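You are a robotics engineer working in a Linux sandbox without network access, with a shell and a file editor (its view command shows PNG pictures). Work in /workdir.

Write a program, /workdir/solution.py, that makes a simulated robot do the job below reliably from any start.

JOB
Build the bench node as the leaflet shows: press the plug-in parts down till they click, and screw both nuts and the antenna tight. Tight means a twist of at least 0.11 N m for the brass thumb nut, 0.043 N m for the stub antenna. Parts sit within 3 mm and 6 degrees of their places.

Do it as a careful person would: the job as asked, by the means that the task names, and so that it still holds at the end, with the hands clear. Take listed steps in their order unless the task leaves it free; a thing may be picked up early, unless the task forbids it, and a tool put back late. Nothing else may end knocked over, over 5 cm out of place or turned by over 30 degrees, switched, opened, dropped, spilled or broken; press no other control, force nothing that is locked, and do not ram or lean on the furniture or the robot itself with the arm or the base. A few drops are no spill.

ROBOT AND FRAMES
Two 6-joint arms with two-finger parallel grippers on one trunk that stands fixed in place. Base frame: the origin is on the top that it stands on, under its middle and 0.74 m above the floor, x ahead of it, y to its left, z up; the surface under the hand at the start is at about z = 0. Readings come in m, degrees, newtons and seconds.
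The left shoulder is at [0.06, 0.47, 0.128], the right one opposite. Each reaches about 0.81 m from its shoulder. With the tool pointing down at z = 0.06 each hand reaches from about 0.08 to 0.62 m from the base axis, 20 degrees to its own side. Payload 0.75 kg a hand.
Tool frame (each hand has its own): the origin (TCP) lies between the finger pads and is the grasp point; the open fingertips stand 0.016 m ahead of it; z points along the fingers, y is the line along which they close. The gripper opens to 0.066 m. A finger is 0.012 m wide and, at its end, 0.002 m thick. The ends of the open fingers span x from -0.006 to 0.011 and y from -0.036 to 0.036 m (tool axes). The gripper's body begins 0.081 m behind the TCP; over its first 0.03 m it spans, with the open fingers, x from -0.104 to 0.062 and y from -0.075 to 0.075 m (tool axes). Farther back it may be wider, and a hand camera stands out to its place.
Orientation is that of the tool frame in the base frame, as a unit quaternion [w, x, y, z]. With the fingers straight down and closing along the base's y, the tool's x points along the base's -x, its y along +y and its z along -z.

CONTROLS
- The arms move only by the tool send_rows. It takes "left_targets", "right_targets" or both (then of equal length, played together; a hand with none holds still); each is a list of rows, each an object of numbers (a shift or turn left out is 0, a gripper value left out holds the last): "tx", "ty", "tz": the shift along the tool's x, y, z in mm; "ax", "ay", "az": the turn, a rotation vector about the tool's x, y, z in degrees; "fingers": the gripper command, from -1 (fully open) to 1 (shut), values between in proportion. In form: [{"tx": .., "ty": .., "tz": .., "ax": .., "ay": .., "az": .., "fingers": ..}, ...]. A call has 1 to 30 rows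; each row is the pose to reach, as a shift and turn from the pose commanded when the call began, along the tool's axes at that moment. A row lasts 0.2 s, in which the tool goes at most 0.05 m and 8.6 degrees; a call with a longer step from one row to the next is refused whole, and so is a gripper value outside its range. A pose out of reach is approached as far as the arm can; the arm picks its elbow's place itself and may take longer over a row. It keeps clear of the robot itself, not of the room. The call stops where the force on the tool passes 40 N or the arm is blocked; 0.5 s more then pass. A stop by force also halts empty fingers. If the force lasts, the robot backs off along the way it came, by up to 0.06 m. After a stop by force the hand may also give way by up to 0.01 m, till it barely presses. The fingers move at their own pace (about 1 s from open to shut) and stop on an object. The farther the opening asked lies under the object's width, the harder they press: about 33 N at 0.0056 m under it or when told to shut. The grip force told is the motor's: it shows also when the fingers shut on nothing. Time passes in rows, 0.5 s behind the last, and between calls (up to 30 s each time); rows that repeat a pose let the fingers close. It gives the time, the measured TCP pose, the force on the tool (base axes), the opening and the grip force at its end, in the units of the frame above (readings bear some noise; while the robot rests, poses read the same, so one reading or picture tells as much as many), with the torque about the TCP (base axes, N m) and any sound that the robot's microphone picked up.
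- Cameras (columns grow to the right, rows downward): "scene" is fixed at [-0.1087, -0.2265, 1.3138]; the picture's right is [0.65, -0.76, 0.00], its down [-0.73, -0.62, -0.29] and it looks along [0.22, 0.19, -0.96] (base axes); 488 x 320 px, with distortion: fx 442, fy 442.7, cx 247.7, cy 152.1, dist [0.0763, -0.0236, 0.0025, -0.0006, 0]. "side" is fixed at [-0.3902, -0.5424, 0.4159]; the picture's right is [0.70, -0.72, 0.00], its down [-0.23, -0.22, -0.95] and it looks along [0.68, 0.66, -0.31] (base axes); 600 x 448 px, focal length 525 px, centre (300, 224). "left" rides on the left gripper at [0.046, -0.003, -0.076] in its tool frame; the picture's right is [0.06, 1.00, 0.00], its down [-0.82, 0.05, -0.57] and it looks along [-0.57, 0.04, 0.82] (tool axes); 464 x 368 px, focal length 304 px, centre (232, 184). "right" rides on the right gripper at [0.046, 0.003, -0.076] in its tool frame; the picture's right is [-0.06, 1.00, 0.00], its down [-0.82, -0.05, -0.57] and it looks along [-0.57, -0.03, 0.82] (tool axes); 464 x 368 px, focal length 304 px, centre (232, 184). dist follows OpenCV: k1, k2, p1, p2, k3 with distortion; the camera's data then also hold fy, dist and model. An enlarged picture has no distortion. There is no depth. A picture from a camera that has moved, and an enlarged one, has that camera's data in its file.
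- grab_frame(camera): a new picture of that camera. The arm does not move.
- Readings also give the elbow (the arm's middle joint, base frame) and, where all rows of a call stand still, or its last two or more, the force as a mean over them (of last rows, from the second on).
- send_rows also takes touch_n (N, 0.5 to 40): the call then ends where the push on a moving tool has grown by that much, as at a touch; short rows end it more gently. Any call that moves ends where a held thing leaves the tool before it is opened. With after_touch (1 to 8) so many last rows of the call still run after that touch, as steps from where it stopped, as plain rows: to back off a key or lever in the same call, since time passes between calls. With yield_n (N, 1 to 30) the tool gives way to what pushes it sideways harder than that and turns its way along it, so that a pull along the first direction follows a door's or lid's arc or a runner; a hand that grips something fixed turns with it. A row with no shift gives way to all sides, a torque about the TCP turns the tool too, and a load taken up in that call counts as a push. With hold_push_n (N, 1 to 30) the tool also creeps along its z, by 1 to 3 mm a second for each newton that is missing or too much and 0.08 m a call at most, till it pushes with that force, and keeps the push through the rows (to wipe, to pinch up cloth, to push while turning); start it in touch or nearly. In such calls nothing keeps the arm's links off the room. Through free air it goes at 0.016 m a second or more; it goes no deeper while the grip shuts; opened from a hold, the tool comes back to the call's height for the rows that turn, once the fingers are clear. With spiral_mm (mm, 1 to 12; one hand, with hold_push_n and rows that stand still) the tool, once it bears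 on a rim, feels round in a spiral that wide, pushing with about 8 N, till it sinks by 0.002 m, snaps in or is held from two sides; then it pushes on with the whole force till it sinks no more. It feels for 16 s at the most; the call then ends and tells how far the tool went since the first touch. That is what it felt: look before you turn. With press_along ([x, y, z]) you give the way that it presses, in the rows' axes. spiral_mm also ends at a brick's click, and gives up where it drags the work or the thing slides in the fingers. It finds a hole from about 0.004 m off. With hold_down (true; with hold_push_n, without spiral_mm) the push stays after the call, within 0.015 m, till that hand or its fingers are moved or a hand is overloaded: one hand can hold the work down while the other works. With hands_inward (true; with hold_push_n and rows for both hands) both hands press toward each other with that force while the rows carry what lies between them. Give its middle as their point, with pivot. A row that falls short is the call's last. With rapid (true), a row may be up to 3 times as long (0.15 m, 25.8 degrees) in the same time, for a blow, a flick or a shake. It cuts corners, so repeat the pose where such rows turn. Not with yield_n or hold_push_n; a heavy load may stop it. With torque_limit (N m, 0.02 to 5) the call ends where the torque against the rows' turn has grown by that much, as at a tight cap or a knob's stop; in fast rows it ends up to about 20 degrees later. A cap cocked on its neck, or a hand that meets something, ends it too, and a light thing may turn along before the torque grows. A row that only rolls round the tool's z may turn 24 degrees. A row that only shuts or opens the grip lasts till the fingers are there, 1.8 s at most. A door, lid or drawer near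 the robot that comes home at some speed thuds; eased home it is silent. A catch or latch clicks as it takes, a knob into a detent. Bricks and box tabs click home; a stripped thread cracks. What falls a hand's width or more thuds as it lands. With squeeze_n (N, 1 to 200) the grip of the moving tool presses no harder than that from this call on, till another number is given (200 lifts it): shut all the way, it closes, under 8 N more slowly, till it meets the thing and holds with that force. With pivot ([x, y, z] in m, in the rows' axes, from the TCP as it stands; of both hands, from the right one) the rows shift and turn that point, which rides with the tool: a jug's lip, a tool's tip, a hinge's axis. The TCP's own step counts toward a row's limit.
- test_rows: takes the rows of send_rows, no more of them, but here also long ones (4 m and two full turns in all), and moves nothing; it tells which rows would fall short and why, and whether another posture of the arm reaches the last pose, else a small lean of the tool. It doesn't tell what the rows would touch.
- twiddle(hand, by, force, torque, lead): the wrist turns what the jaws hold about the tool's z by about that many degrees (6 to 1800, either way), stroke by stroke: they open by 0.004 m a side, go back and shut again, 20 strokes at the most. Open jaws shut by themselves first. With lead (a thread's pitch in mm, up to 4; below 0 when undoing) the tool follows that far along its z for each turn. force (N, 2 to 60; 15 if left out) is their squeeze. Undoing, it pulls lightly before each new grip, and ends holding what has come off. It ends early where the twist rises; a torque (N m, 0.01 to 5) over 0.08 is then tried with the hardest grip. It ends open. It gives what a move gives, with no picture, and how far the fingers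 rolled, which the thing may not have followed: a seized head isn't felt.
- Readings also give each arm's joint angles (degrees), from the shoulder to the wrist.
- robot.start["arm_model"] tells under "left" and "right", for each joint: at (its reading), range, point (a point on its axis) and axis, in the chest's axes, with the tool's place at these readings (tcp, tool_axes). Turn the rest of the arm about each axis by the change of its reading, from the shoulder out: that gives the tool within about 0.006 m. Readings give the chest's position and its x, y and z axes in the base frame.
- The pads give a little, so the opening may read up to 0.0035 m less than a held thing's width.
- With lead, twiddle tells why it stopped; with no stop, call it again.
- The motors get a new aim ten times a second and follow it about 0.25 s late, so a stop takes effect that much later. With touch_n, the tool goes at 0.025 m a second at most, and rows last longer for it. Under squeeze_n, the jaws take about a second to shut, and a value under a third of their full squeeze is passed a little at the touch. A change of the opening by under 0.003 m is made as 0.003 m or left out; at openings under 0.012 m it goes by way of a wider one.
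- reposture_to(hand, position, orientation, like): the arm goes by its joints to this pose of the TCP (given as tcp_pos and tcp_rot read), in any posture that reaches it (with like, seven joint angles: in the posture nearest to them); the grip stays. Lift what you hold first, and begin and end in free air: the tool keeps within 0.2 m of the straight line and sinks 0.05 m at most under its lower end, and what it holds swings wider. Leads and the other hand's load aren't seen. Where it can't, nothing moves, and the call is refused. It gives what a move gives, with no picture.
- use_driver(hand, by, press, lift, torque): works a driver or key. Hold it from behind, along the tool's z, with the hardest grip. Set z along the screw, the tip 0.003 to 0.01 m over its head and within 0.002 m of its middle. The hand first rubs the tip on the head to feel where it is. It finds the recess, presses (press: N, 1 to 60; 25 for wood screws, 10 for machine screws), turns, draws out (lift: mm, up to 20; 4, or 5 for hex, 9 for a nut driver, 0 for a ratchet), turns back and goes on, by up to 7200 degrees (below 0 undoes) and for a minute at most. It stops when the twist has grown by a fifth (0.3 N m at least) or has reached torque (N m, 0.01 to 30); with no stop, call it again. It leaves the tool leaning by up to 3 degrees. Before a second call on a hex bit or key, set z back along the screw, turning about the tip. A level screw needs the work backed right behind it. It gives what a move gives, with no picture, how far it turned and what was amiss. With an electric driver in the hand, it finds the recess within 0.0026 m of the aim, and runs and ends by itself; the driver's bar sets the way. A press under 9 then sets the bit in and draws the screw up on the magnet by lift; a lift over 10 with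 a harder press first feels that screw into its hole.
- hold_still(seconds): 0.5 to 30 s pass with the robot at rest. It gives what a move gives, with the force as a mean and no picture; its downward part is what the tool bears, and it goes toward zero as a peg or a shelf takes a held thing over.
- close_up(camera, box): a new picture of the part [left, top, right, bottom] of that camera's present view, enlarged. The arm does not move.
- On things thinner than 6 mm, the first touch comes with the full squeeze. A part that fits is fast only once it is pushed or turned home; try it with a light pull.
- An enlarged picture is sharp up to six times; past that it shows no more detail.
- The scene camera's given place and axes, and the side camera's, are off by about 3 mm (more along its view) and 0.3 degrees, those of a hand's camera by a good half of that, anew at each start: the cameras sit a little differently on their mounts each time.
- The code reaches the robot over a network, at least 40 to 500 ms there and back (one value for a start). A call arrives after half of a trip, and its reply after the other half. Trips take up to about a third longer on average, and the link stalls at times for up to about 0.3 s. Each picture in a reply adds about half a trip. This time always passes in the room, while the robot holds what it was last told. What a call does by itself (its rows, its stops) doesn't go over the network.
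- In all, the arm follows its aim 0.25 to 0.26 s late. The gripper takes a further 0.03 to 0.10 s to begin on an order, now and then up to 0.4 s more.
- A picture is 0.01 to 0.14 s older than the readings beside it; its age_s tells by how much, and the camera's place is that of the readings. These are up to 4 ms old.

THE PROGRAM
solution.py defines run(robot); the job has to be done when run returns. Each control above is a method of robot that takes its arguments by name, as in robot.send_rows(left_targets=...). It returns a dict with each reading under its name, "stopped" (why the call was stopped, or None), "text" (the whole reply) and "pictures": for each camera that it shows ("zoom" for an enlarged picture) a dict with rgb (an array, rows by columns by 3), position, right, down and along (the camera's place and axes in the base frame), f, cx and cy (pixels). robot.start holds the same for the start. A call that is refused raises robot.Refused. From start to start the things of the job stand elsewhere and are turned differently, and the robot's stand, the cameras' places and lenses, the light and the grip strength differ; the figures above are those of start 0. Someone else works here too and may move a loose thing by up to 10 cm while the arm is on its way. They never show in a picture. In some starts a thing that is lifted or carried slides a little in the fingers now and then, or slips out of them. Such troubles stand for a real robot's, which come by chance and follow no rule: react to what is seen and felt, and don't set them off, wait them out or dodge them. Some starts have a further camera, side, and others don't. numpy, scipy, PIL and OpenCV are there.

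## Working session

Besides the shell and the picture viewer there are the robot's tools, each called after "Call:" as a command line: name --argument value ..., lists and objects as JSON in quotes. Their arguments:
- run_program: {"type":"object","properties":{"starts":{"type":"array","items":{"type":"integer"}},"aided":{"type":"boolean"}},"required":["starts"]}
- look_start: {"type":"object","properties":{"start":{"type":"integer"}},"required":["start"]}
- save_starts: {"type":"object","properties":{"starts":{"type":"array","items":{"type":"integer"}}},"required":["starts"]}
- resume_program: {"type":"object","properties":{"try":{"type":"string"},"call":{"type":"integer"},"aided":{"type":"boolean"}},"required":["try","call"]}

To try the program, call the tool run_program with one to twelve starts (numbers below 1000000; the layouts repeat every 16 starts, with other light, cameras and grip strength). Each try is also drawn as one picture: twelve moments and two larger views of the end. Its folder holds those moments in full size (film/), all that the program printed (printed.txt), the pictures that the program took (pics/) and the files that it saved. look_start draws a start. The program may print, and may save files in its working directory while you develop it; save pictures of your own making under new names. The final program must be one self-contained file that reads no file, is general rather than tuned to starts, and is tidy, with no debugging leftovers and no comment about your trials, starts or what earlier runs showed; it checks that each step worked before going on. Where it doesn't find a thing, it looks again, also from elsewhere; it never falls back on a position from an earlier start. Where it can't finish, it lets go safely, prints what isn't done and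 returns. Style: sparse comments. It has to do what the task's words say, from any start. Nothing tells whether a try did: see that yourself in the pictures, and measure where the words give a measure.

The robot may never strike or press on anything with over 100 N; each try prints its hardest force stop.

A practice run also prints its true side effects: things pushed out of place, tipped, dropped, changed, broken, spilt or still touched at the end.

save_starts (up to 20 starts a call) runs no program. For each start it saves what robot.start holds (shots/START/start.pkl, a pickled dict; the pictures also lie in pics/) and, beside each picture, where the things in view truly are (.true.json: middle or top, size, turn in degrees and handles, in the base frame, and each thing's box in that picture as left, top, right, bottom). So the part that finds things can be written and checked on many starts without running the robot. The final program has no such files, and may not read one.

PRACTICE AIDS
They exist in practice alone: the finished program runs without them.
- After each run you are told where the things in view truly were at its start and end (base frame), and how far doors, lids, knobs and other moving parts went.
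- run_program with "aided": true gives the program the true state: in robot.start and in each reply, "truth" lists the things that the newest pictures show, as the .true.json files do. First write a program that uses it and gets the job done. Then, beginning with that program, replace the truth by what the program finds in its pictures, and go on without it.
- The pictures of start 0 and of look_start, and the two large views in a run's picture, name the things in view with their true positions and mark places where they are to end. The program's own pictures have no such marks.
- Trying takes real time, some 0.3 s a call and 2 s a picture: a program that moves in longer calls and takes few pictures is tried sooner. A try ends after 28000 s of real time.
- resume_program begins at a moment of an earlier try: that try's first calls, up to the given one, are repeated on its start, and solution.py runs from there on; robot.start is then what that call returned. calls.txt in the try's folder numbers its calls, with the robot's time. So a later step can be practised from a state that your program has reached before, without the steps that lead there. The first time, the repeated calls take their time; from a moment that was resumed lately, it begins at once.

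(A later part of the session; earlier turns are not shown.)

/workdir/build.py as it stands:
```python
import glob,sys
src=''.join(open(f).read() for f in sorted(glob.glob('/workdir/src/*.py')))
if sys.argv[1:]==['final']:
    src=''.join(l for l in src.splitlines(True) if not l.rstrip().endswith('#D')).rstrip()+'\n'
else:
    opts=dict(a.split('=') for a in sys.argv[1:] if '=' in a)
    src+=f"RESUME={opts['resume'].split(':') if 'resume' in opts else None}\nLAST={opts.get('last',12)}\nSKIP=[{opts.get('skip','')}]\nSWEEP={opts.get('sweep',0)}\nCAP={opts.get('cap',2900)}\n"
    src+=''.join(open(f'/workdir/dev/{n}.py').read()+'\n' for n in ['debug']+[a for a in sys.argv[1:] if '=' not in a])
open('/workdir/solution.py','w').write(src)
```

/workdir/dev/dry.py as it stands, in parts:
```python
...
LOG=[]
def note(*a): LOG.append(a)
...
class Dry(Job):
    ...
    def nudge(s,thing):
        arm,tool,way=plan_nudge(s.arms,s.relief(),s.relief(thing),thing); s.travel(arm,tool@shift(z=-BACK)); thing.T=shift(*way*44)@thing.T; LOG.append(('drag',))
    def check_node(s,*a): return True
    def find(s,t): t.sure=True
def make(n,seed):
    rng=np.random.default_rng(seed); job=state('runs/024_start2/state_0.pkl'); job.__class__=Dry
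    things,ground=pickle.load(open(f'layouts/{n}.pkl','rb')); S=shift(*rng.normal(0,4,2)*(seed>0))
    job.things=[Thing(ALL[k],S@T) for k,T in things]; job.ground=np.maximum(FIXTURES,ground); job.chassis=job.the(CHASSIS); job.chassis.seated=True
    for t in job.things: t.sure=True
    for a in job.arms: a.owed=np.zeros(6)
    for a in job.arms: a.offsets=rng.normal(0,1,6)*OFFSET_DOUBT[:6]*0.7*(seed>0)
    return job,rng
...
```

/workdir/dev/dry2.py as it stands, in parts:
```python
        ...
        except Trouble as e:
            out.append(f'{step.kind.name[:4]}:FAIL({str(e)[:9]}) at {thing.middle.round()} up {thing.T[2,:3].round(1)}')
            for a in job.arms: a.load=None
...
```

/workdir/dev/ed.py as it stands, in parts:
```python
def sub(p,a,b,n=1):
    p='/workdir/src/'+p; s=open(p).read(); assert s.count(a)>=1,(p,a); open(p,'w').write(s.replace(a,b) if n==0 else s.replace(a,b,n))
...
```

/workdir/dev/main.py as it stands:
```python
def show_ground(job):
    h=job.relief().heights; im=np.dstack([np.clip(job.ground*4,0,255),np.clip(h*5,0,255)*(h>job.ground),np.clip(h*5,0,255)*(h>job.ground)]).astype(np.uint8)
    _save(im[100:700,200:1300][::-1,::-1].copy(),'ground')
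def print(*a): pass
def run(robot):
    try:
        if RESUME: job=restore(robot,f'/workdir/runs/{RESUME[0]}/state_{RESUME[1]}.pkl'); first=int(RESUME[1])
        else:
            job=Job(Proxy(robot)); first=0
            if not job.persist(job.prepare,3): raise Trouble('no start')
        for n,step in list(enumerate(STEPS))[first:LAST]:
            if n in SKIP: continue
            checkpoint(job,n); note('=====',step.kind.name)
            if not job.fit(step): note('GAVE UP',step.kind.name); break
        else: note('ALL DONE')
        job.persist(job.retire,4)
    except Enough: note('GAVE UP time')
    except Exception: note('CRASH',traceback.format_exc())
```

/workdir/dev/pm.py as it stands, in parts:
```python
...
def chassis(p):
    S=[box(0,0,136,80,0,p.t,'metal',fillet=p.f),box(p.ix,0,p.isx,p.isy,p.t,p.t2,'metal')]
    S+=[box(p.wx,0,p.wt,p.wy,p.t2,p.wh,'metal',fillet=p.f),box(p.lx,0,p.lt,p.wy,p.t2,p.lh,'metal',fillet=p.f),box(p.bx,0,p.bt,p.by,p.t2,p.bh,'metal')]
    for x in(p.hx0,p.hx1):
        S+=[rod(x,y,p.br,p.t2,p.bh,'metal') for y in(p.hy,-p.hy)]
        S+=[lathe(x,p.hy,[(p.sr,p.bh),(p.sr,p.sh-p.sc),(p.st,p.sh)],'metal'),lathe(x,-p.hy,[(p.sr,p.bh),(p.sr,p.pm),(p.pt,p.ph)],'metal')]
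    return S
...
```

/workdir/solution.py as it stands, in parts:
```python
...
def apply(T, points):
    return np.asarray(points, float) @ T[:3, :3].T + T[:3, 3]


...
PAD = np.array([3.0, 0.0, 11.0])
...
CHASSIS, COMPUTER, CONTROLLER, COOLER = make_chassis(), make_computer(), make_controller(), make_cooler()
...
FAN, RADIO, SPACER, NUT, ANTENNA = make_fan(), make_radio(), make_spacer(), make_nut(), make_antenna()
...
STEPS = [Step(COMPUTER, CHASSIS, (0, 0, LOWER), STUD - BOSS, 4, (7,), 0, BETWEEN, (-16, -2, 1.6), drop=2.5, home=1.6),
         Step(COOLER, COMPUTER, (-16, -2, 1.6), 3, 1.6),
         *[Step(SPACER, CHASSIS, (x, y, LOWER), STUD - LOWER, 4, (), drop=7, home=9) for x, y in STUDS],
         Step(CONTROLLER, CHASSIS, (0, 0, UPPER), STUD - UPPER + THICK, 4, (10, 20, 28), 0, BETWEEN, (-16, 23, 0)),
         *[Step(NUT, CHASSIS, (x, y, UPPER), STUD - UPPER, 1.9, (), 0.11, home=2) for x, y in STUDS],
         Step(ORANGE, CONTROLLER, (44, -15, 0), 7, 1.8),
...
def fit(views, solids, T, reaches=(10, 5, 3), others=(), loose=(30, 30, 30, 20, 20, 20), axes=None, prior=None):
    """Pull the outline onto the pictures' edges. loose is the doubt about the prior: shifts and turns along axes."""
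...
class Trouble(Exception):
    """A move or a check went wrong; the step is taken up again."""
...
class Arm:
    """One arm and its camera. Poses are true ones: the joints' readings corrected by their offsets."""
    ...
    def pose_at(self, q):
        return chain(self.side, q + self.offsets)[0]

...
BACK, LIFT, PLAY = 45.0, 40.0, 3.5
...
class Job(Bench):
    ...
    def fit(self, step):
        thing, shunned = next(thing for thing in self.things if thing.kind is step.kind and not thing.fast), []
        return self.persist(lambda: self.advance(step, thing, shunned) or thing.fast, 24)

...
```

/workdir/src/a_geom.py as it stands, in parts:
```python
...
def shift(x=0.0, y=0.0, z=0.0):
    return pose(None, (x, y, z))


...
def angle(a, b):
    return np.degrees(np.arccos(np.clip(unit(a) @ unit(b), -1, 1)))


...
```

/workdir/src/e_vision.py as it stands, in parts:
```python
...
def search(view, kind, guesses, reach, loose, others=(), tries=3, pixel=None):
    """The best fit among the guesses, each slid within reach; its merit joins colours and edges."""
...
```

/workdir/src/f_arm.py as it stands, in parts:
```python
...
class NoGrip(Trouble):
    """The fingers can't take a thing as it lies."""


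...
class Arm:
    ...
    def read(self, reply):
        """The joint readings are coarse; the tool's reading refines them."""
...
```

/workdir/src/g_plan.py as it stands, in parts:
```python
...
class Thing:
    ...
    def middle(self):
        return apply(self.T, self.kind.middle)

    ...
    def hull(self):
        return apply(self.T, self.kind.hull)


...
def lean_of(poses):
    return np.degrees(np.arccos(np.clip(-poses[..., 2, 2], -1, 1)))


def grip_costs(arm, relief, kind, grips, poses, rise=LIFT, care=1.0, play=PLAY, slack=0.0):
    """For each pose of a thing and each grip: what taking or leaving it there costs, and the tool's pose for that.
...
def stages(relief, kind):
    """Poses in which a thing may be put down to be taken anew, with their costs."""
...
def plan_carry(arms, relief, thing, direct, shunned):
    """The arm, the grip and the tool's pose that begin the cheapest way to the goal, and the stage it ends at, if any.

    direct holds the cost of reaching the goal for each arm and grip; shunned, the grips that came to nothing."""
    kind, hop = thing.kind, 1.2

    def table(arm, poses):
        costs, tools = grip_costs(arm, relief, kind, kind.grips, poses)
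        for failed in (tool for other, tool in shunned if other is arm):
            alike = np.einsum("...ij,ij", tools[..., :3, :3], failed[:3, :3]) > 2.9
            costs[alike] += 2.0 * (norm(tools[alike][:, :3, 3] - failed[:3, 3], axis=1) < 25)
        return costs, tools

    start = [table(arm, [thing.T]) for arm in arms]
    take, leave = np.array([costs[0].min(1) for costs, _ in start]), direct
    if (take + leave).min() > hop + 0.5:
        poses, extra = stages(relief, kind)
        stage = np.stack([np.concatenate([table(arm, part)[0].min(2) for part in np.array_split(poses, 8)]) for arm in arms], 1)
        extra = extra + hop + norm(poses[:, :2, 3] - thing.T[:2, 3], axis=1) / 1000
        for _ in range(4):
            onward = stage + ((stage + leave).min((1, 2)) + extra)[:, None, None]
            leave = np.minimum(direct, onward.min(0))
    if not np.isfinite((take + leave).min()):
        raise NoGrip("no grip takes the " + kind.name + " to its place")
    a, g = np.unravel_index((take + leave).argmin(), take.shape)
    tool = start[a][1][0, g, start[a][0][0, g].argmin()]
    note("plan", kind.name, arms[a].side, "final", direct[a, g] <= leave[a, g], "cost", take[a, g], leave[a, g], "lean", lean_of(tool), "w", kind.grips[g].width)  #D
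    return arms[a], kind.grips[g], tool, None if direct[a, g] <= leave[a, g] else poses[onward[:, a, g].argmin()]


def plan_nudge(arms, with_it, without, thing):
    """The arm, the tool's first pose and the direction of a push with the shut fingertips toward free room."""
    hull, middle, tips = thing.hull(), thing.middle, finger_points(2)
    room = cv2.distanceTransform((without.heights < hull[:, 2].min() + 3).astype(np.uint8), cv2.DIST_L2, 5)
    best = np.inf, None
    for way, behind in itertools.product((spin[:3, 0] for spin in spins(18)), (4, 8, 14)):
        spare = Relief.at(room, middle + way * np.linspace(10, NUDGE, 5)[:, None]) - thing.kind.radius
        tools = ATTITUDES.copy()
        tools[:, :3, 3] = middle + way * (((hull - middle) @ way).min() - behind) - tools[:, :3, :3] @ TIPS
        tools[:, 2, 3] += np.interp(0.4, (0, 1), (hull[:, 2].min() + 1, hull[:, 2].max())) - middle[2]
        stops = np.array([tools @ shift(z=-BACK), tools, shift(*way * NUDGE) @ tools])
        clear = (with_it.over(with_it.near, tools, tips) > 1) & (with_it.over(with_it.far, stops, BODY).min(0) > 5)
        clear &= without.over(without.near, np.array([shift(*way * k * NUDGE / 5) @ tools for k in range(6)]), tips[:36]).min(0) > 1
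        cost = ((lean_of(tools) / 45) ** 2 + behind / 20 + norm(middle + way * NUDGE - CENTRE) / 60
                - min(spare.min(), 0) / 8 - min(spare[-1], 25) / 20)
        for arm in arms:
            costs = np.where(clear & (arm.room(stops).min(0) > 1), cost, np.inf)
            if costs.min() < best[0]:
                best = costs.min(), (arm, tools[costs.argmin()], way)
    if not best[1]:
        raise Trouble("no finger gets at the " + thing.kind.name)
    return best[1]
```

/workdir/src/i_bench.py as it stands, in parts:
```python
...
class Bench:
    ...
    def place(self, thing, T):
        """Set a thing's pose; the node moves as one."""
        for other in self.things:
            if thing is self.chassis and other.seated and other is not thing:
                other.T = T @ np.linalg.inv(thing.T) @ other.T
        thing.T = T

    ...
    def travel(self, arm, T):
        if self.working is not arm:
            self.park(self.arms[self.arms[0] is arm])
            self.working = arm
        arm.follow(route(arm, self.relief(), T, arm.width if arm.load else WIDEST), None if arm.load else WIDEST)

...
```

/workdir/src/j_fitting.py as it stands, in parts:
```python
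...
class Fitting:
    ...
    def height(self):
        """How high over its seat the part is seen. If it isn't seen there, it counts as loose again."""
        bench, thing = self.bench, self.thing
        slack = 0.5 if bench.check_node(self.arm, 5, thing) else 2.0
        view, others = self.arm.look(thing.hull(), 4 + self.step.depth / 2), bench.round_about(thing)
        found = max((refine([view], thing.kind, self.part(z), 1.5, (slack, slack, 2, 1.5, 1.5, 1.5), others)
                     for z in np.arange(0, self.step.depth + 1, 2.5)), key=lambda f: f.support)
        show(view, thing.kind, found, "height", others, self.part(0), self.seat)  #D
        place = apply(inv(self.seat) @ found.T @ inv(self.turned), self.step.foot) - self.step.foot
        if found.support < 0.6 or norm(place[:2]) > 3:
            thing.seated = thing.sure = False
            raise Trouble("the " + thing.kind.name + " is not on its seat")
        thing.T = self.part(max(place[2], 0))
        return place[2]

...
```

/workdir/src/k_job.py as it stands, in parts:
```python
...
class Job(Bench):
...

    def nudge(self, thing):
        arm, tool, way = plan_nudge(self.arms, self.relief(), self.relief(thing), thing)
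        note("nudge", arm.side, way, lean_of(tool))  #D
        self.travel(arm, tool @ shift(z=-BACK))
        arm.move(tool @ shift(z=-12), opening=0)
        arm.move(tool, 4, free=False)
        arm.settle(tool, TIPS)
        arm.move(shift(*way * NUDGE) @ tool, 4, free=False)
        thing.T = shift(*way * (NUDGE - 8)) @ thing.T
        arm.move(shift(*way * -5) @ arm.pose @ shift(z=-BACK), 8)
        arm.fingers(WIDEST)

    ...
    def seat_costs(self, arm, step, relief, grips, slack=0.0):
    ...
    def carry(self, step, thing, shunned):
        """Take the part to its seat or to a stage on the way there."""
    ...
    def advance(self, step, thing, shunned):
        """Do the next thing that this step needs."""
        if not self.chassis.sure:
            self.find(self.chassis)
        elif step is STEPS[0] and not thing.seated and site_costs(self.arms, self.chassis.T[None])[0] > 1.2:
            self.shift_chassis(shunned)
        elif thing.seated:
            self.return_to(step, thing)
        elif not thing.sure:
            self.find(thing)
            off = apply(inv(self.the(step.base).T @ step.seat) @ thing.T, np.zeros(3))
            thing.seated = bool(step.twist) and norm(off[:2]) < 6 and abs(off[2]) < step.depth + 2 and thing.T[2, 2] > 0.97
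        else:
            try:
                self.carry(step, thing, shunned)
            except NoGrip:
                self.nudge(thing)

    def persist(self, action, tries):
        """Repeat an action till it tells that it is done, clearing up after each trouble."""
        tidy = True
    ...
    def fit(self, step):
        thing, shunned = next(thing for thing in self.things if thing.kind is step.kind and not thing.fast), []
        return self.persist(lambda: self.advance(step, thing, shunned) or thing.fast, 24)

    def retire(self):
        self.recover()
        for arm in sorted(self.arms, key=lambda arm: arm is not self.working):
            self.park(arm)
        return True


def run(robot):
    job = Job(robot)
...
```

```bash
cd /workdir && cat > /tmp/t1.py <<'EOF'
exec(open('/workdir/dev/dry.py').read().split("if __name__")[0])
job,rng=make(12,3)
for step in STEPS:
    thing=next(t for t in job.things if t.kind is step.kind and not t.fast); sh=[]
    if step.kind in (NUT,ANTENNA):
        relief=job.relief(thing); kind=step.kind
        ends=[job.seat_costs(arm,step,relief,kind.grips) for arm in job.arms]
        print(kind.name,job.chassis.T[:2,3],[np.isfinite(c.min(1)).sum() for c,_ in ends],[c.min() for c,_ in ends])
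        poses,extra=stages(relief,kind)
        print(np.unique(poses[:,:2,3].round(-1),axis=0))
        for a,arm in enumerate(job.arms):
            c=grip_costs(arm,relief,kind,kind.grips,poses)[0].min(2)
            for R,cost in kind.lies:
                k=np.abs(poses[:,2,2]-R[2,2])<0.01
                if k.any(): print(arm.side,R[2,2].round(2),np.isfinite(c[k].min(0)).sum(), [ (round(angle(g.G[:3,2],-Z)),g.width) for g,f in zip(kind.grips,np.isfinite(c[k].min(0))) if f][::6])
    for _ in range(8):
        job.advance(step,thing,sh)
        if thing.fast: break
EOF
python3 /tmp/t1.py; python3 dev/dry2.py drop 12:3
```

```text
nut [215. -15.] [np.int64(4), np.int64(4)] [np.float64(0.008649383675825913), np.float64(0.15718409163198133)]
[[ 240.  120.]
 [ 250.  110.]
 [ 250.  120.]
 [ 250.  130.]
 [ 260. -350.]
 [ 260. -340.]
 [ 260. -330.]
 [ 260. -120.]
 [ 260. -110.]
 [ 260.  120.]
 [ 270. -350.]
 [ 270. -340.]
 [ 270. -330.]
 [ 270. -120.]
 [ 270. -110.]
 [ 340.   20.]
 [ 340.   30.]
 [ 350.   20.]
 [ 350.   30.]
 [ 360.   20.]
 [ 360.   30.]
 [ 390.  250.]
 [ 390.  260.]
 [ 390.  270.]
 [ 400.  250.]
 [ 400.  260.]
 [ 400.  270.]]
right 1.0 54 [(0, 20), (23, 20), (45, 20), (38, 20), (15, 20), (8, 20), (30, 20), (45, 20), (23, 20)]
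right 0.0 300 [(38, 20), (60, 20), (83, 20), (105, 20), (127, 20), (127, 20), (105, 20), (83, 20), (60, 20), (45, 20), (68, 20), (90, 20), (112, 20), (135, 20), (127, 20), (105, 20), (83, 20), (60, 20), (90, 15), (90, 15), (90, 15), (90, 15), (90, 15), (90, 15), (90, 15), (90, 15), (90, 15), (90, 15), (90, 15), (90, 15), (90, 15), (90, 15), (90, 15), (90, 15), (90, 15), (90, 15), (90, 15), (90, 15), (90, 15), (90, 15), (90, 15), (90, 15), (90, 15), (90, 15), (90, 15), (90, 15), (90, 15), (90, 15), (90, 15), (90, 15)]
right -1.0 16 [(172, 20), (142, 20), (165, 20)]
left 1.0 54 [(0, 20), (23, 20), (45, 20), (38, 20), (15, 20), (8, 20), (30, 20), (45, 20), (23, 20)]
left 0.0 296 [(45, 20), (68, 20), (90, 20), (112, 20), (135, 20), (120, 20), (97, 20), (75, 20), (53, 20), (53, 20), (75, 20), (97, 20), (120, 20), (135, 20), (112, 20), (90, 20), (68, 20), (45, 20), (90, 15), (90, 15), (90, 15), (90, 15), (90, 15), (90, 15), (90, 15), (90, 15), (90, 15), (90, 15), (90, 15), (90, 15), (90, 15), (90, 15), (90, 15), (90, 15), (90, 15), (90, 15), (90, 15), (90, 15), (90, 15), (90, 15), (90, 15), (90, 15), (90, 15), (90, 15), (90, 15), (90, 15), (90, 15), (90, 15), (90, 15), (90, 15)]
left -1.0 16 [(172, 20), (142, 20), (165, 20)]
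nut [215. -15.] [np.int64(4), np.int64(4)] [np.float64(0.0165068686035168), np.float64(0.014066645229321514)]
[[ 240.  120.]
 [ 250.  110.]
 [ 250.  120.]
 [ 250.  130.]
 [ 260. -350.]
 [ 260. -340.]
 [ 260. -330.]
 [ 260. -120.]
 [ 260. -110.]
 [ 260.  120.]
 [ 270. -350.]
 [ 270. -340.]
 [ 270. -330.]
 [ 270. -120.]
 [ 270. -110.]
 [ 340.   20.]
 [ 340.   30.]
 [ 350.   20.]
 [ 350.   30.]
 [ 360.   20.]
 [ 360.   30.]
 [ 390.  250.]
 [ 390.  260.]
 [ 390.  270.]
 [ 400.  250.]
 [ 400.  260.]
 [ 400.  270.]]
right 1.0 54 [(0, 20), (23, 20), (45, 20), (38, 20), (15, 20), (8, 20), (30, 20), (45, 20), (23, 20)]
right 0.0 300 [(38, 20), (60, 20), (83, 20), (105, 20), (127, 20), (127, 20), (105, 20), (83, 20), (60, 20), (45, 20), (68, 20), (90, 20), (112, 20), (135, 20), (127, 20), (105, 20), (83, 20), (60, 20), (90, 15), (90, 15), (90, 15), (90, 15), (90, 15), (90, 15), (90, 15), (90, 15), (90, 15), (90, 15), (90, 15), (90, 15), (90, 15), (90, 15), (90, 15), (90, 15), (90, 15), (90, 15), (90, 15), (90, 15), (90, 15), (90, 15), (90, 15), (90, 15), (90, 15), (90, 15), (90, 15), (90, 15), (90, 15), (90, 15), (90, 15), (90, 15)]
right -1.0 16 [(172, 20), (142, 20), (165, 20)]
left 1.0 54 [(0, 20), (23, 20), (45, 20), (38, 20), (15, 20), (8, 20), (30, 20), (45, 20), (23, 20)]
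left 0.0 296 [(45, 20), (68, 20), (90, 20), (112, 20), (135, 20), (120, 20), (97, 20), (75, 20), (53, 20), (53, 20), (75, 20), (97, 20), (120, 20), (135, 20), (112, 20), (90, 20), (68, 20), (45, 20), (90, 15), (90, 15), (90, 15), (90, 15), (90, 15), (90, 15), (90, 15), (90, 15), (90, 15), (90, 15), (90, 15), (90, 15), (90, 15), (90, 15), (90, 15), (90, 15), (90, 15), (90, 15), (90, 15), (90, 15), (90, 15), (90, 15), (90, 15), (90, 15), (90, 15), (90, 15), (90, 15), (90, 15), (90, 15), (90, 15), (90, 15), (90, 15)]
left -1.0 16 [(172, 20), (142, 20), (165, 20)]
antenna [215. -15.] [np.int64(4), np.int64(0)] [np.float64(0.17356407004765204), np.float64(inf)]
[[ 230.  110.]
 [ 230.  120.]
 [ 230.  130.]
 [ 240. -370.]
 [ 240. -360.]
 [ 240. -340.]
 [ 240. -130.]
 [ 240. -120.]
 [ 240. -100.]
 [ 240.  100.]
 [ 240.  140.]
 [ 250. -380.]
 [ 250. -330.]
 [ 250. -140.]
 [ 250.  -90.]
 [ 250.  100.]
 [ 250.  120.]
 [ 250.  140.]
 [ 260. -380.]
 [ 260. -360.]
 [ 260. -330.]
 [ 260. -140.]
 [ 260. -120.]
 [ 260.  -90.]
 [ 260.  100.]
 [ 260.  140.]
 [ 270. -380.]
 [ 270. -330.]
 [ 270.  110.]
 [ 270.  120.]
 [ 270.  130.]
 [ 280. -370.]
 [ 280. -360.]
 [ 280. -340.]
 [ 280. -140.]
 [ 280.  -90.]
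 [ 290. -130.]
 [ 290. -120.]
 [ 290. -100.]
 [ 340.  -10.]
 [ 340.   -0.]
 [ 340.   10.]
 [ 340.   20.]
 [ 350.  -20.]
 [ 350.  -10.]
 [ 350.   30.]
 [ 360.  -20.]
 [ 360.  -10.]
 [ 360.    0.]
 [ 360.   10.]
 [ 360.   30.]
 [ 370.  -20.]
 [ 370.  -10.]
 [ 370.   30.]
 [ 380.  -10.]
 [ 380.   -0.]
 [ 380.   10.]
 [ 380.   20.]
 [ 380.  250.]
 [ 380.  260.]
 [ 380.  270.]
 [ 390.  240.]
 [ 390.  280.]
 [ 400.  240.]
 [ 400.  260.]
 [ 400.  280.]
 [ 420.  240.]
 [ 420.  280.]
 [ 430.  250.]
 [ 430.  260.]
 [ 430.  270.]]
right 1.0 64 [(0, 10.8), (23, 10.8), (45, 10.8), (53, 10.8), (30, 10.8), (8, 10.8), (15, 10.8), (38, 10.8), (60, 10.8), (38, 10.8), (15, 10.8)]
right -0.03 34 [(75, 10.8), (120, 10.8), (83, 10.8), (60, 10.8), (105, 10.8), (97, 10.8)]
left 1.0 64 [(0, 10.8), (23, 10.8), (45, 10.8), (53, 10.8), (30, 10.8), (8, 10.8), (15, 10.8), (38, 10.8), (60, 10.8), (38, 10.8), (15, 10.8)]
left -0.03 34 [(75, 10.8), (120, 10.8), (83, 10.8), (60, 10.8), (105, 10.8), (97, 10.8)]
12:3 26s [ 120. -265.] comp:FAIL(no grip t) at [ 217. -269.   52.] up [-1.  0.  0.] rlr r r r nut:FAIL(loops) at [258. -62.  10.] up [-1.  0.  0.] rrr rlr r rr rr ante:FAIL(loops) at [ 238. -333.    6.] up [-1.  0. -0.]
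```

```bash
cd /workdir && sed -e "s/            out.append(f'{step.kind.name\[:4\]}:FAIL/            print(LOG, [job.seat_costs(arm,step,job.relief(thing),k.grips)[0].min() for arm in job.arms], site_costs(job.arms,job.chassis.T[None]), heading(job.chassis.T[:3,0])); out.append(f'{step.kind.name[:4]}:FAIL/" dev/dry2.py > /tmp/dry3.py && python3 /tmp/dry3.py drop 12:3
```

```text
[] [np.float64(0.5377130905697144), np.float64(inf)] [inf] 0.4516262392286393
[('drag',), ('drag',), ('drag',), ('drag',)] [np.float64(inf), np.float64(inf)] [inf] 0.4516262392286393
[('drag',), ('drag',), ('drag',), ('drag',)] [np.float64(inf), np.float64(inf)] [inf] 0.4516262392286393
12:3 28s [ 120. -265.] comp:FAIL(no grip t) at [ 217. -269.   52.] up [-1.  0.  0.] rlr r r r nut:FAIL(loops) at [258. -62.  10.] up [-1.  0.  0.] rrr rlr r rr rr ante:FAIL(loops) at [ 238. -333.    6.] up [-1.  0. -0.]
```

```bash
cd /workdir && for d in runs/025_* runs/026_*; do echo "== $d"; grep -E "TROUBLE|CRASH|GAVE UP" $d/log.txt | cut -c1-150; done; grep -h "inspect" runs/026_*/log.txt | awk '{print}' | sed -e 's/\[ */[/g' | python3 -c "
import sys,re
for l in sys.stdin:
    m=re.search(r'd \[([^\]]*)\]',l)
    if m:
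        v=list(map(float,m.group(1).split()))
        if (v[0]**2+v[1]**2)**.5>8: print(l.strip()[:160])
"
```

```text
== runs/025_start0
== runs/025_start1
== runs/025_start10
== runs/025_start11
== runs/025_start12
== runs/025_start13
== runs/025_start14
== runs/025_start3
[617 1420s c186] TROUBLE the node is not where it was
[898 1996s c207] TROUBLE the fan found no way into its seat
[1030 2270s c217] TROUBLE the fan found no way into its seat
[1179 2570s c226] TROUBLE the fan found no way into its seat
[1306 2817s c233] TROUBLE the fan found no way into its seat
[1436 3072s c239] TROUBLE the fan found no way into its seat
[1541 3270s c246] TROUBLE the fan found no way into its seat
[1662 3512s c253] TROUBLE the fan found no way into its seat
[2005 4141s c272] GAVE UP fan
== runs/025_start4
[146 335s c135] TROUBLE the cooler is not where it was
== runs/025_start6
[304 658s c155] TROUBLE stopped in row 21 (left hand): the held thing left the tool; the commanded pose is now the measured one
[505 1126s c185] TROUBLE stopped in row 9 (right hand): the held thing left the tool; the commanded pose is now the measured one
[917 2039s c226] TROUBLE the fingers missed the antenna
[923 2046s c227] TROUBLE the antenna is not on its seat
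== runs/025_start7
[837 1758s c208] TROUBLE the fan is not where it was
== runs/025_start8
[605 1323s c172] TROUBLE the fingers can't get down round the four-pole plug
== runs/026_start16
[104 226s c44] TROUBLE stopped in row 9 (left hand): the held thing left the tool; the commanded pose is now the measured one
[659 1297s c85] TROUBLE the four-pole plug is not where it was
== runs/026_start17
== runs/026_start18
[134 288s c47] TROUBLE the cooler is not where it was
== runs/026_start19
== runs/026_start21
[565 1093s c76] TROUBLE stopped in row 4 (right hand): the force on the tool passed its limit at 40 N (the readings are from after the stop); the comm
== runs/026_start25
== runs/026_start26
[201 388s c59] TROUBLE CRASH Traceback (most recent call last):
[207 402s c61] TROUBLE CRASH Traceback (most recent call last):
[211 412s c62] TROUBLE CRASH Traceback (most recent call last):
[215 420s c63] TROUBLE CRASH Traceback (most recent call last):
[220 436s c67] TROUBLE the spacer is not where it was
[227 455s c68] TROUBLE CRASH Traceback (most recent call last):
[231 462s c70] TROUBLE CRASH Traceback (most recent call last):
[235 471s c71] TROUBLE CRASH Traceback (most recent call last):
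[245 494s c75] TROUBLE stopped in row 4 (left hand): the force on the tool passed its limit at 60 N (the readings are from after the stop); the comman
[251 507s c76] TROUBLE CRASH Traceback (most recent call last):
[255 514s c78] TROUBLE CRASH Traceback (most recent call last):
[259 523s c79] TROUBLE CRASH Traceback (most recent call last):
[263 532s c80] TROUBLE CRASH Traceback (most recent call last):
[267 540s c82] TROUBLE CRASH Traceback (most recent call last):
[271 548s c83] TROUBLE CRASH Traceback (most recent call last):
[281 568s c86] TROUBLE the fingers missed the spacer
[287 581s c88] TROUBLE CRASH Traceback (most recent call last):
[291 588s c89] TROUBLE CRASH Traceback (most recent call last):
[295 598s c90] TROUBLE CRASH Traceback (most recent call last):
[299 606s c92] TROUBLE CRASH Traceback (most recent call last):
[303 615s c93] TROUBLE CRASH Traceback (most recent call last):
[303 615s c93] GAVE UP spacer
== runs/026_start27
[135 281s c42] TROUBLE the computer board sits badly in the fingers
== runs/026_start28
[182 349s c49] TROUBLE the cooler is not where it was
[801 1522s c101] TROUBLE the four-pole plug found no way into its seat
== runs/026_start29
== runs/026_start30
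[119 242s c36] TROUBLE the computer board is not where it was
== runs/026_start31
[661 1300s c89] #146 inspect four-pole plug sup 0.00 len 205 d [17.93 -0.53 -5.36] [-69.85 -68.48  69.51]
[663 1307s c93] #147 inspect four-pole plug sup 0.00 len 201 d [-2.88 20.23 -5.35] [-5.38  123.9  -124.23]
[675 1323s c96] #148 inspect four-pole plug sup 0.78 len 109 d [-81.24 -32.63   0.95] [0.25 0.04 4.34]
[136 291s c50] #32 inspect cooler sup 0.05 len 175 d [24.07  7.26 10.18] [-164.16    1.79  -22.47]
[138 297s c53] #33 inspect cooler sup 0.02 len 360 d [19.98  1.95  2.49] [-0.17 -0.13 67.34]
[150 315s c55] #34 inspect cooler sup 0.73 len 384 d [47.39 19.48  0.7 ] [1.17  -1.38 168.13]
[280 566s c56] #65 inspect spacer sup 0.45 len 75 d [-11.25  15.58 -15.79] [10.5  -9.14 87.02]
[282 570s c57] #66 inspect spacer sup 0.42 len 80 d [15.37  14.76 -14.33] [8.92 -8.17 95.33]
[294 587s c62] #67 inspect spacer sup 0.68 len 75 d [-145.3   -64.39    0.38] [-4.11 11.08 32.62]
[296 592s c63] #68 inspect spacer sup 0.79 len 70 d [-137.45  -25.54    4.09] [11.08 25.13 30.87]
[298 596s c63] #69 inspect spacer sup 0.75 len 62 d [-137.76  -23.26    1.03] [0.05 -0.07 34.88]
[342 645s c69] #70 inspect spacer sup 0.89 len 76 d [172.5  -323.35  -18.52] [68.24 -69.8   66.23]
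[623 1162s c77] #140 inspect radio sup 0.24 len 142 d [22.72  4.92  2.4 ] [-88.04  57.4  -90.46]
[625 1168s c79] #141 inspect radio sup 0.28 len 160 d [23.03  5.8   1.77] [6.19  -2.56 -30.57]
[637 1188s c87] #142 inspect radio sup 0.85 len 162 d [13.95 -95.38  -1.14] [-0.24 -0.04 -6.67]
[205 398s c60] #51 inspect spacer sup 0.67 len 75 d [11.27 -1.68  6.36] [-5.91  3.47 86.72]
[215 420s c63] #56 inspect spacer sup 0.37 len 73 d [6.39 -5.71 12.32] [-24.5   15.41  83.88]
[217 425s c64] #57 inspect spacer sup 0.79 len 75 d [2.   -8.36 32.49] [10.23  1.09 90.7 ]
[227 455s c68] #61 inspect spacer sup 0.66 len 75 d [6.56   7.5  -24.02] [-9.68 -4.41 -2.12]
[233 467s c70] #64 inspect spacer sup 0.50 len 75 d [3.85  11.17 -20.35] [11.21 -2.38  4.66]
[237 475s c72] #66 inspect spacer sup 0.58 len 70 d [6.21   5.3  -30.87] [-11.51 -22.97  -2.83]
[259 523s c79] #77 inspect spacer sup 0.48 len 75 d [-13.42  -1.11 -32.24] [8.85 -4.7  -2.73]
[273 553s c84] #84 inspect spacer sup 0.76 len 75 d [-5.75 -10.6    4.93] [16.34 -6.51 -1.59]
[285 577s c87] #88 inspect spacer sup 0.52 len 75 d [-2.72  11.56 -31.97] [-8.71  2.84  3.44]
[287 581s c88] #89 inspect spacer sup 0.63 len 62 d [6.09  11.41 -35.31] [-13.     4.77   0.64]
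[289 585s c88] #90 inspect spacer sup 0.63 len 75 d [0.65  10.29 -18.09] [10.92 -0.27 -1.03]
[291 588s c89] #91 inspect spacer sup 0.64 len 70 d [0.2   11.73 -20.95] [-17.34   2.78   1.85]
[293 593s c90] #92 inspect spacer sup 0.48 len 75 d [2.85  14.33 -31.02] [4.02 1.04 0.73]
[297 602s c91] #94 inspect spacer sup 0.43 len 81 d [2.4    9.26 -30.06] [18.15  6.68 10.09]
[299 606s c92] #95 inspect spacer sup 0.56 len 75 d [1.     8.02 -30.82] [5.39 0.54 2.31]
[301 611s c92] #96 inspect spacer sup 0.57 len 75 d [-2.2   10.29 -35.73] [-13.71  -0.1    1.79]
[303 615s c93] #97 inspect spacer sup 0.63 len 74 d [5.81  13.56 -35.34] [-4.91 -2.1   2.76]
[184 353s c52] #36 inspect cooler sup 0.08 len 188 d [-15.12 -17.89   4.39] [-101.97  -36.39   99.25]
[186 359s c54] #37 inspect cooler sup 0.20 len 107 d [20.74  0.15 15.71] [-53.23 -161.58  -27.43]
[198 372s c55] #38 inspect cooler sup 0.79 len 377 d [-61.16  11.2    0.44] [0.98  -1.18 178.5 ]
[960 1790s c118] #216 inspect antenna sup 0.01 len 139 d [-53.46 -70.33 -19.19] [91.25 -5.14 -5.67]
[1011 1857s c124] #219 inspect antenna sup 0.67 len 80 d [-140.57  414.75   35.56] [18.19 -16.95  90.82]
[121 246s c39] #26 inspect computer board sup 0.26 len 1116 d [-0.16 23.22 -2.74] [-1.48  1.38 76.2 ]
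[124 258s c43] #27 inspect computer board sup 0.20 len 1199 d [-8.33 23.17 19.04] [-0.61  0.65 75.07]
[136 275s c46] #28 inspect computer board sup 0.76 len 1194 d [-17.31  48.78   0.51] [0.05   0.46 -13.97]
```

```bash
cd /workdir && cp -r src old/src_ctx9 && cat dev/ed.py && cat > /tmp/e.py <<'EOF'
exec(open('/workdir/dev/ed.py').read())
sub('k_job','''    def nudge(self, thing):
        arm, tool, way = plan_nudge(self.arms, self.relief(), self.relief(thing), thing)
        note("nudge", arm.side, way, lean_of(tool))  #D
        self.travel(arm, tool @ shift(z=-BACK))
''','''    def nudge(self, thing):
        pushed = [other for other in self.things if other is thing or thing.seated and other.seated]
        arm, tool, way = plan_nudge(self.arms, self.relief(), self.relief(*pushed), thing)
        note("nudge", arm.side, way, lean_of(tool))  #D
        self.travel(arm, tool @ shift(z=-BACK))
        thing.sure = False
''')
sub('k_job','''        thing.T = shift(*way * (NUDGE - 8)) @ thing.T
''','''        self.place(thing, shift(*way * (NUDGE - 8)) @ thing.T)
''')
sub('k_job','''        thing.sure = False
        arm, grip, tool, stage = plan_carry(self.arms, relief, thing, np.array([costs.min(1) for costs, _ in ends]), shunned)
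''','''        direct, thing.sure = np.array([costs.min(1) for costs, _ in ends]), False
        if not np.isfinite(direct.min()):
            raise NoGrip(self.chassis)
        arm, grip, tool, stage = plan_carry(self.arms, relief, thing, direct, shunned)
''')
sub('k_job','''        else:
            try:
                self.carry(step, thing, shunned)
            except NoGrip:
                self.nudge(thing)
''','''        else:
            self.carry(step, thing, shunned)
''')
sub('k_job','''        thing, shunned = next(thing for thing in self.things if thing.kind is step.kind and not thing.fast), []
        return self.persist(lambda: self.advance(step, thing, shunned) or thing.fast, 24)
''','''        thing, shunned = next(thing for thing in self.things if thing.kind is step.kind and not thing.fast), []

        def attempt():
            try:
                self.advance(step, thing, shunned)
            except NoGrip as stuck:
                self.nudge(stuck.thing)
            return thing.fast

        return self.persist(attempt, 30)
''')
sub('f_arm','''    """The fingers can't take a thing as it lies."""
''','''    """The fingers can't work on a thing where it lies."""

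    def __init__(self, thing):
        super().__init__("the " + thing.kind.name + " is out of the fingers' reach")
        self.thing = thing
''')
sub('g_plan','''raise NoGrip("no grip takes the " + kind.name + " to its place")''','''raise NoGrip(thing)''')
sub('g_plan','''        tools[:, 2, 3] += np.interp(0.4, (0, 1), (hull[:, 2].min() + 1, hull[:, 2].max())) - middle[2]
''','''        tools[:, 2, 3] += hull[:, 2].min() + np.clip(0.4 * np.ptp(hull[:, 2]), 3, 4.5) - middle[2]
''')
EOF
python3 /tmp/e.py; diff -r src old/src_ctx9 | head -80
```

```text
def sub(p,a,b,n=1):
    p='/workdir/src/'+p; s=open(p).read(); assert s.count(a)>=1,(p,a); open(p,'w').write(s.replace(a,b) if n==0 else s.replace(a,b,n))
def between(p,a,b,new):
    p='/workdir/src/'+p; s=open(p).read(); i=s.index(a); j=s.index(b,i+1) if b else len(s); open(p,'w').write(s[:i]+new+s[j:])Traceback (most recent call last):
  File "/tmp/e.py", line 2, in <module>
    sub('k_job','''    def nudge(self, thing):
    ~~~^^^^^^^^^^^^^^^^^^^^^^^^^^^^^^^^^^^^^^^
            arm, tool, way = plan_nudge(self.arms, self.relief(), self.relief(thing), thing)
            ^^^^^^^^^^^^^^^^^^^^^^^^^^^^^^^^^^^^^^^^^^^^^^^^^^^^^^^^^^^^^^^^^^^^^^^^^^^^^^^^
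    ...<7 lines>...
            thing.sure = False
            ^^^^^^^^^^^^^^^^^^
    ''')
    ^^^^
  File "<string>", line 2, in sub
FileNotFoundError: [Errno 2] No such file or directory: '/workdir/src/k_job'
```

```bash
cd /workdir && sed -i -E "s/^sub\('([a-z]_[a-z]+)',/sub('\1.py',/" /tmp/e.py && python3 /tmp/e.py; diff -r src old/src_ctx9 | grep -c '^<'; cat > /tmp/p.py <<'EOF'
import re
for f in ('dev/dry.py','dev/dry2.py'):
    s=open(f).read()
    s=s.replace("job.advance(step,thing,sh)","adv(job,step,thing,sh)")
    if f.endswith('dry.py'):
        s=s.replace("def make(n,seed):","def adv(job,step,thing,sh):\n    try: job.advance(step,thing,sh)\n    except NoGrip as e: job.nudge(e.thing)\ndef make(n,seed):")
        s=s.replace("arm,tool,way=plan_nudge(s.arms,s.relief(),s.relief(thing),thing); s.travel(arm,tool@shift(z=-BACK)); thing.T=shift(*way*44)@thing.T; LOG.append(('drag',))","arm,tool,way=plan_nudge(s.arms,s.relief(),s.relief(*[o for o in s.things if o is thing or thing.seated and o.seated]),thing); s.travel(arm,tool@shift(z=-BACK)); s.place(thing,shift(*way*44)@thing.T); LOG.append(('drag',))")
    else: s=s.replace("for _ in range(8):","for _ in range(14):")
    open(f,'w').write(s)
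EOF
python3 /tmp/p.py; python3 build.py main; python3 dev/dry2.py drop 12:3 3:2 & python3 dev/dry2.py move 7:2 12:2; wait
```

```text
25
7:2 11s [ 215. -120.] Rr l r r r r lr DDDlrr llr r r r
12:3 15s [215. -15.] DRrr rrr rr r l rr rrr rr rrr rr rrr r
12:2 6s [ 245. -330.] Rr r r r r r r rr rrr r r r
3:2 11s [ 200. -225.] Rr rrr r r r rrr r rrr lr r rrr rrr
```

```bash
cd /workdir && cat > dev/butter.py <<'EOF'
_send=Arm.send; _drops={}; _rng=[]
def _slippery(arm,aims,opening=None,turn_rate=7.8,**o):
    if not _rng: _rng.append(np.random.default_rng(int(abs(arm.q).sum()*1000)))
    t=arm.load
    if t and (not t.seated or t.kind is CHASSIS) and len(aims)>7 and opening is None and turn_rate==7.8 and not _drops.get(t) and apply(arm.pose_at(aims[-1]),PAD)[2]>35 and _rng[0].random()<BUTTER:
        k=int(_rng[0].integers(3,len(aims)+1)); _drops[t]=1
        _send(arm,aims[:k]); _send(arm,[aims[k-1]],min(arm.width+14,66)); note('BUTTER',t.kind.name,apply(arm.pose,PAD)); raise Trouble('butter')
    _send(arm,aims,opening,turn_rate,**o)
Arm.send=_slippery
EOF
python3 - <<'EOF'
s=open('/workdir/build.py').read()
s=s.replace("CAP={opts.get('cap',2900)}\\n","CAP={opts.get('cap',2900)}\\nBUTTER={opts.get('p',0)}\\n")
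open('/workdir/build.py','w').write(s)
s=open('/workdir/dev/main.py').read()
s=s.replace("if not job.fit(step): note('GAVE UP',step.kind.name); break","if not job.fit(step):\n                note('GAVE UP',step.kind.name)\n                if not (BUTTER and (n>4 or n==1)): break")
open('/workdir/dev/main.py','w').write(s)
EOF
python3 build.py main && python3 -c "
import ast;ast.parse(open('/workdir/solution.py').read())"; grep -n "BUTTER" solution.py
```

```text
2191:BUTTER=0
2265:                if not (BUTTER and (n>4 or n==1)): break
```

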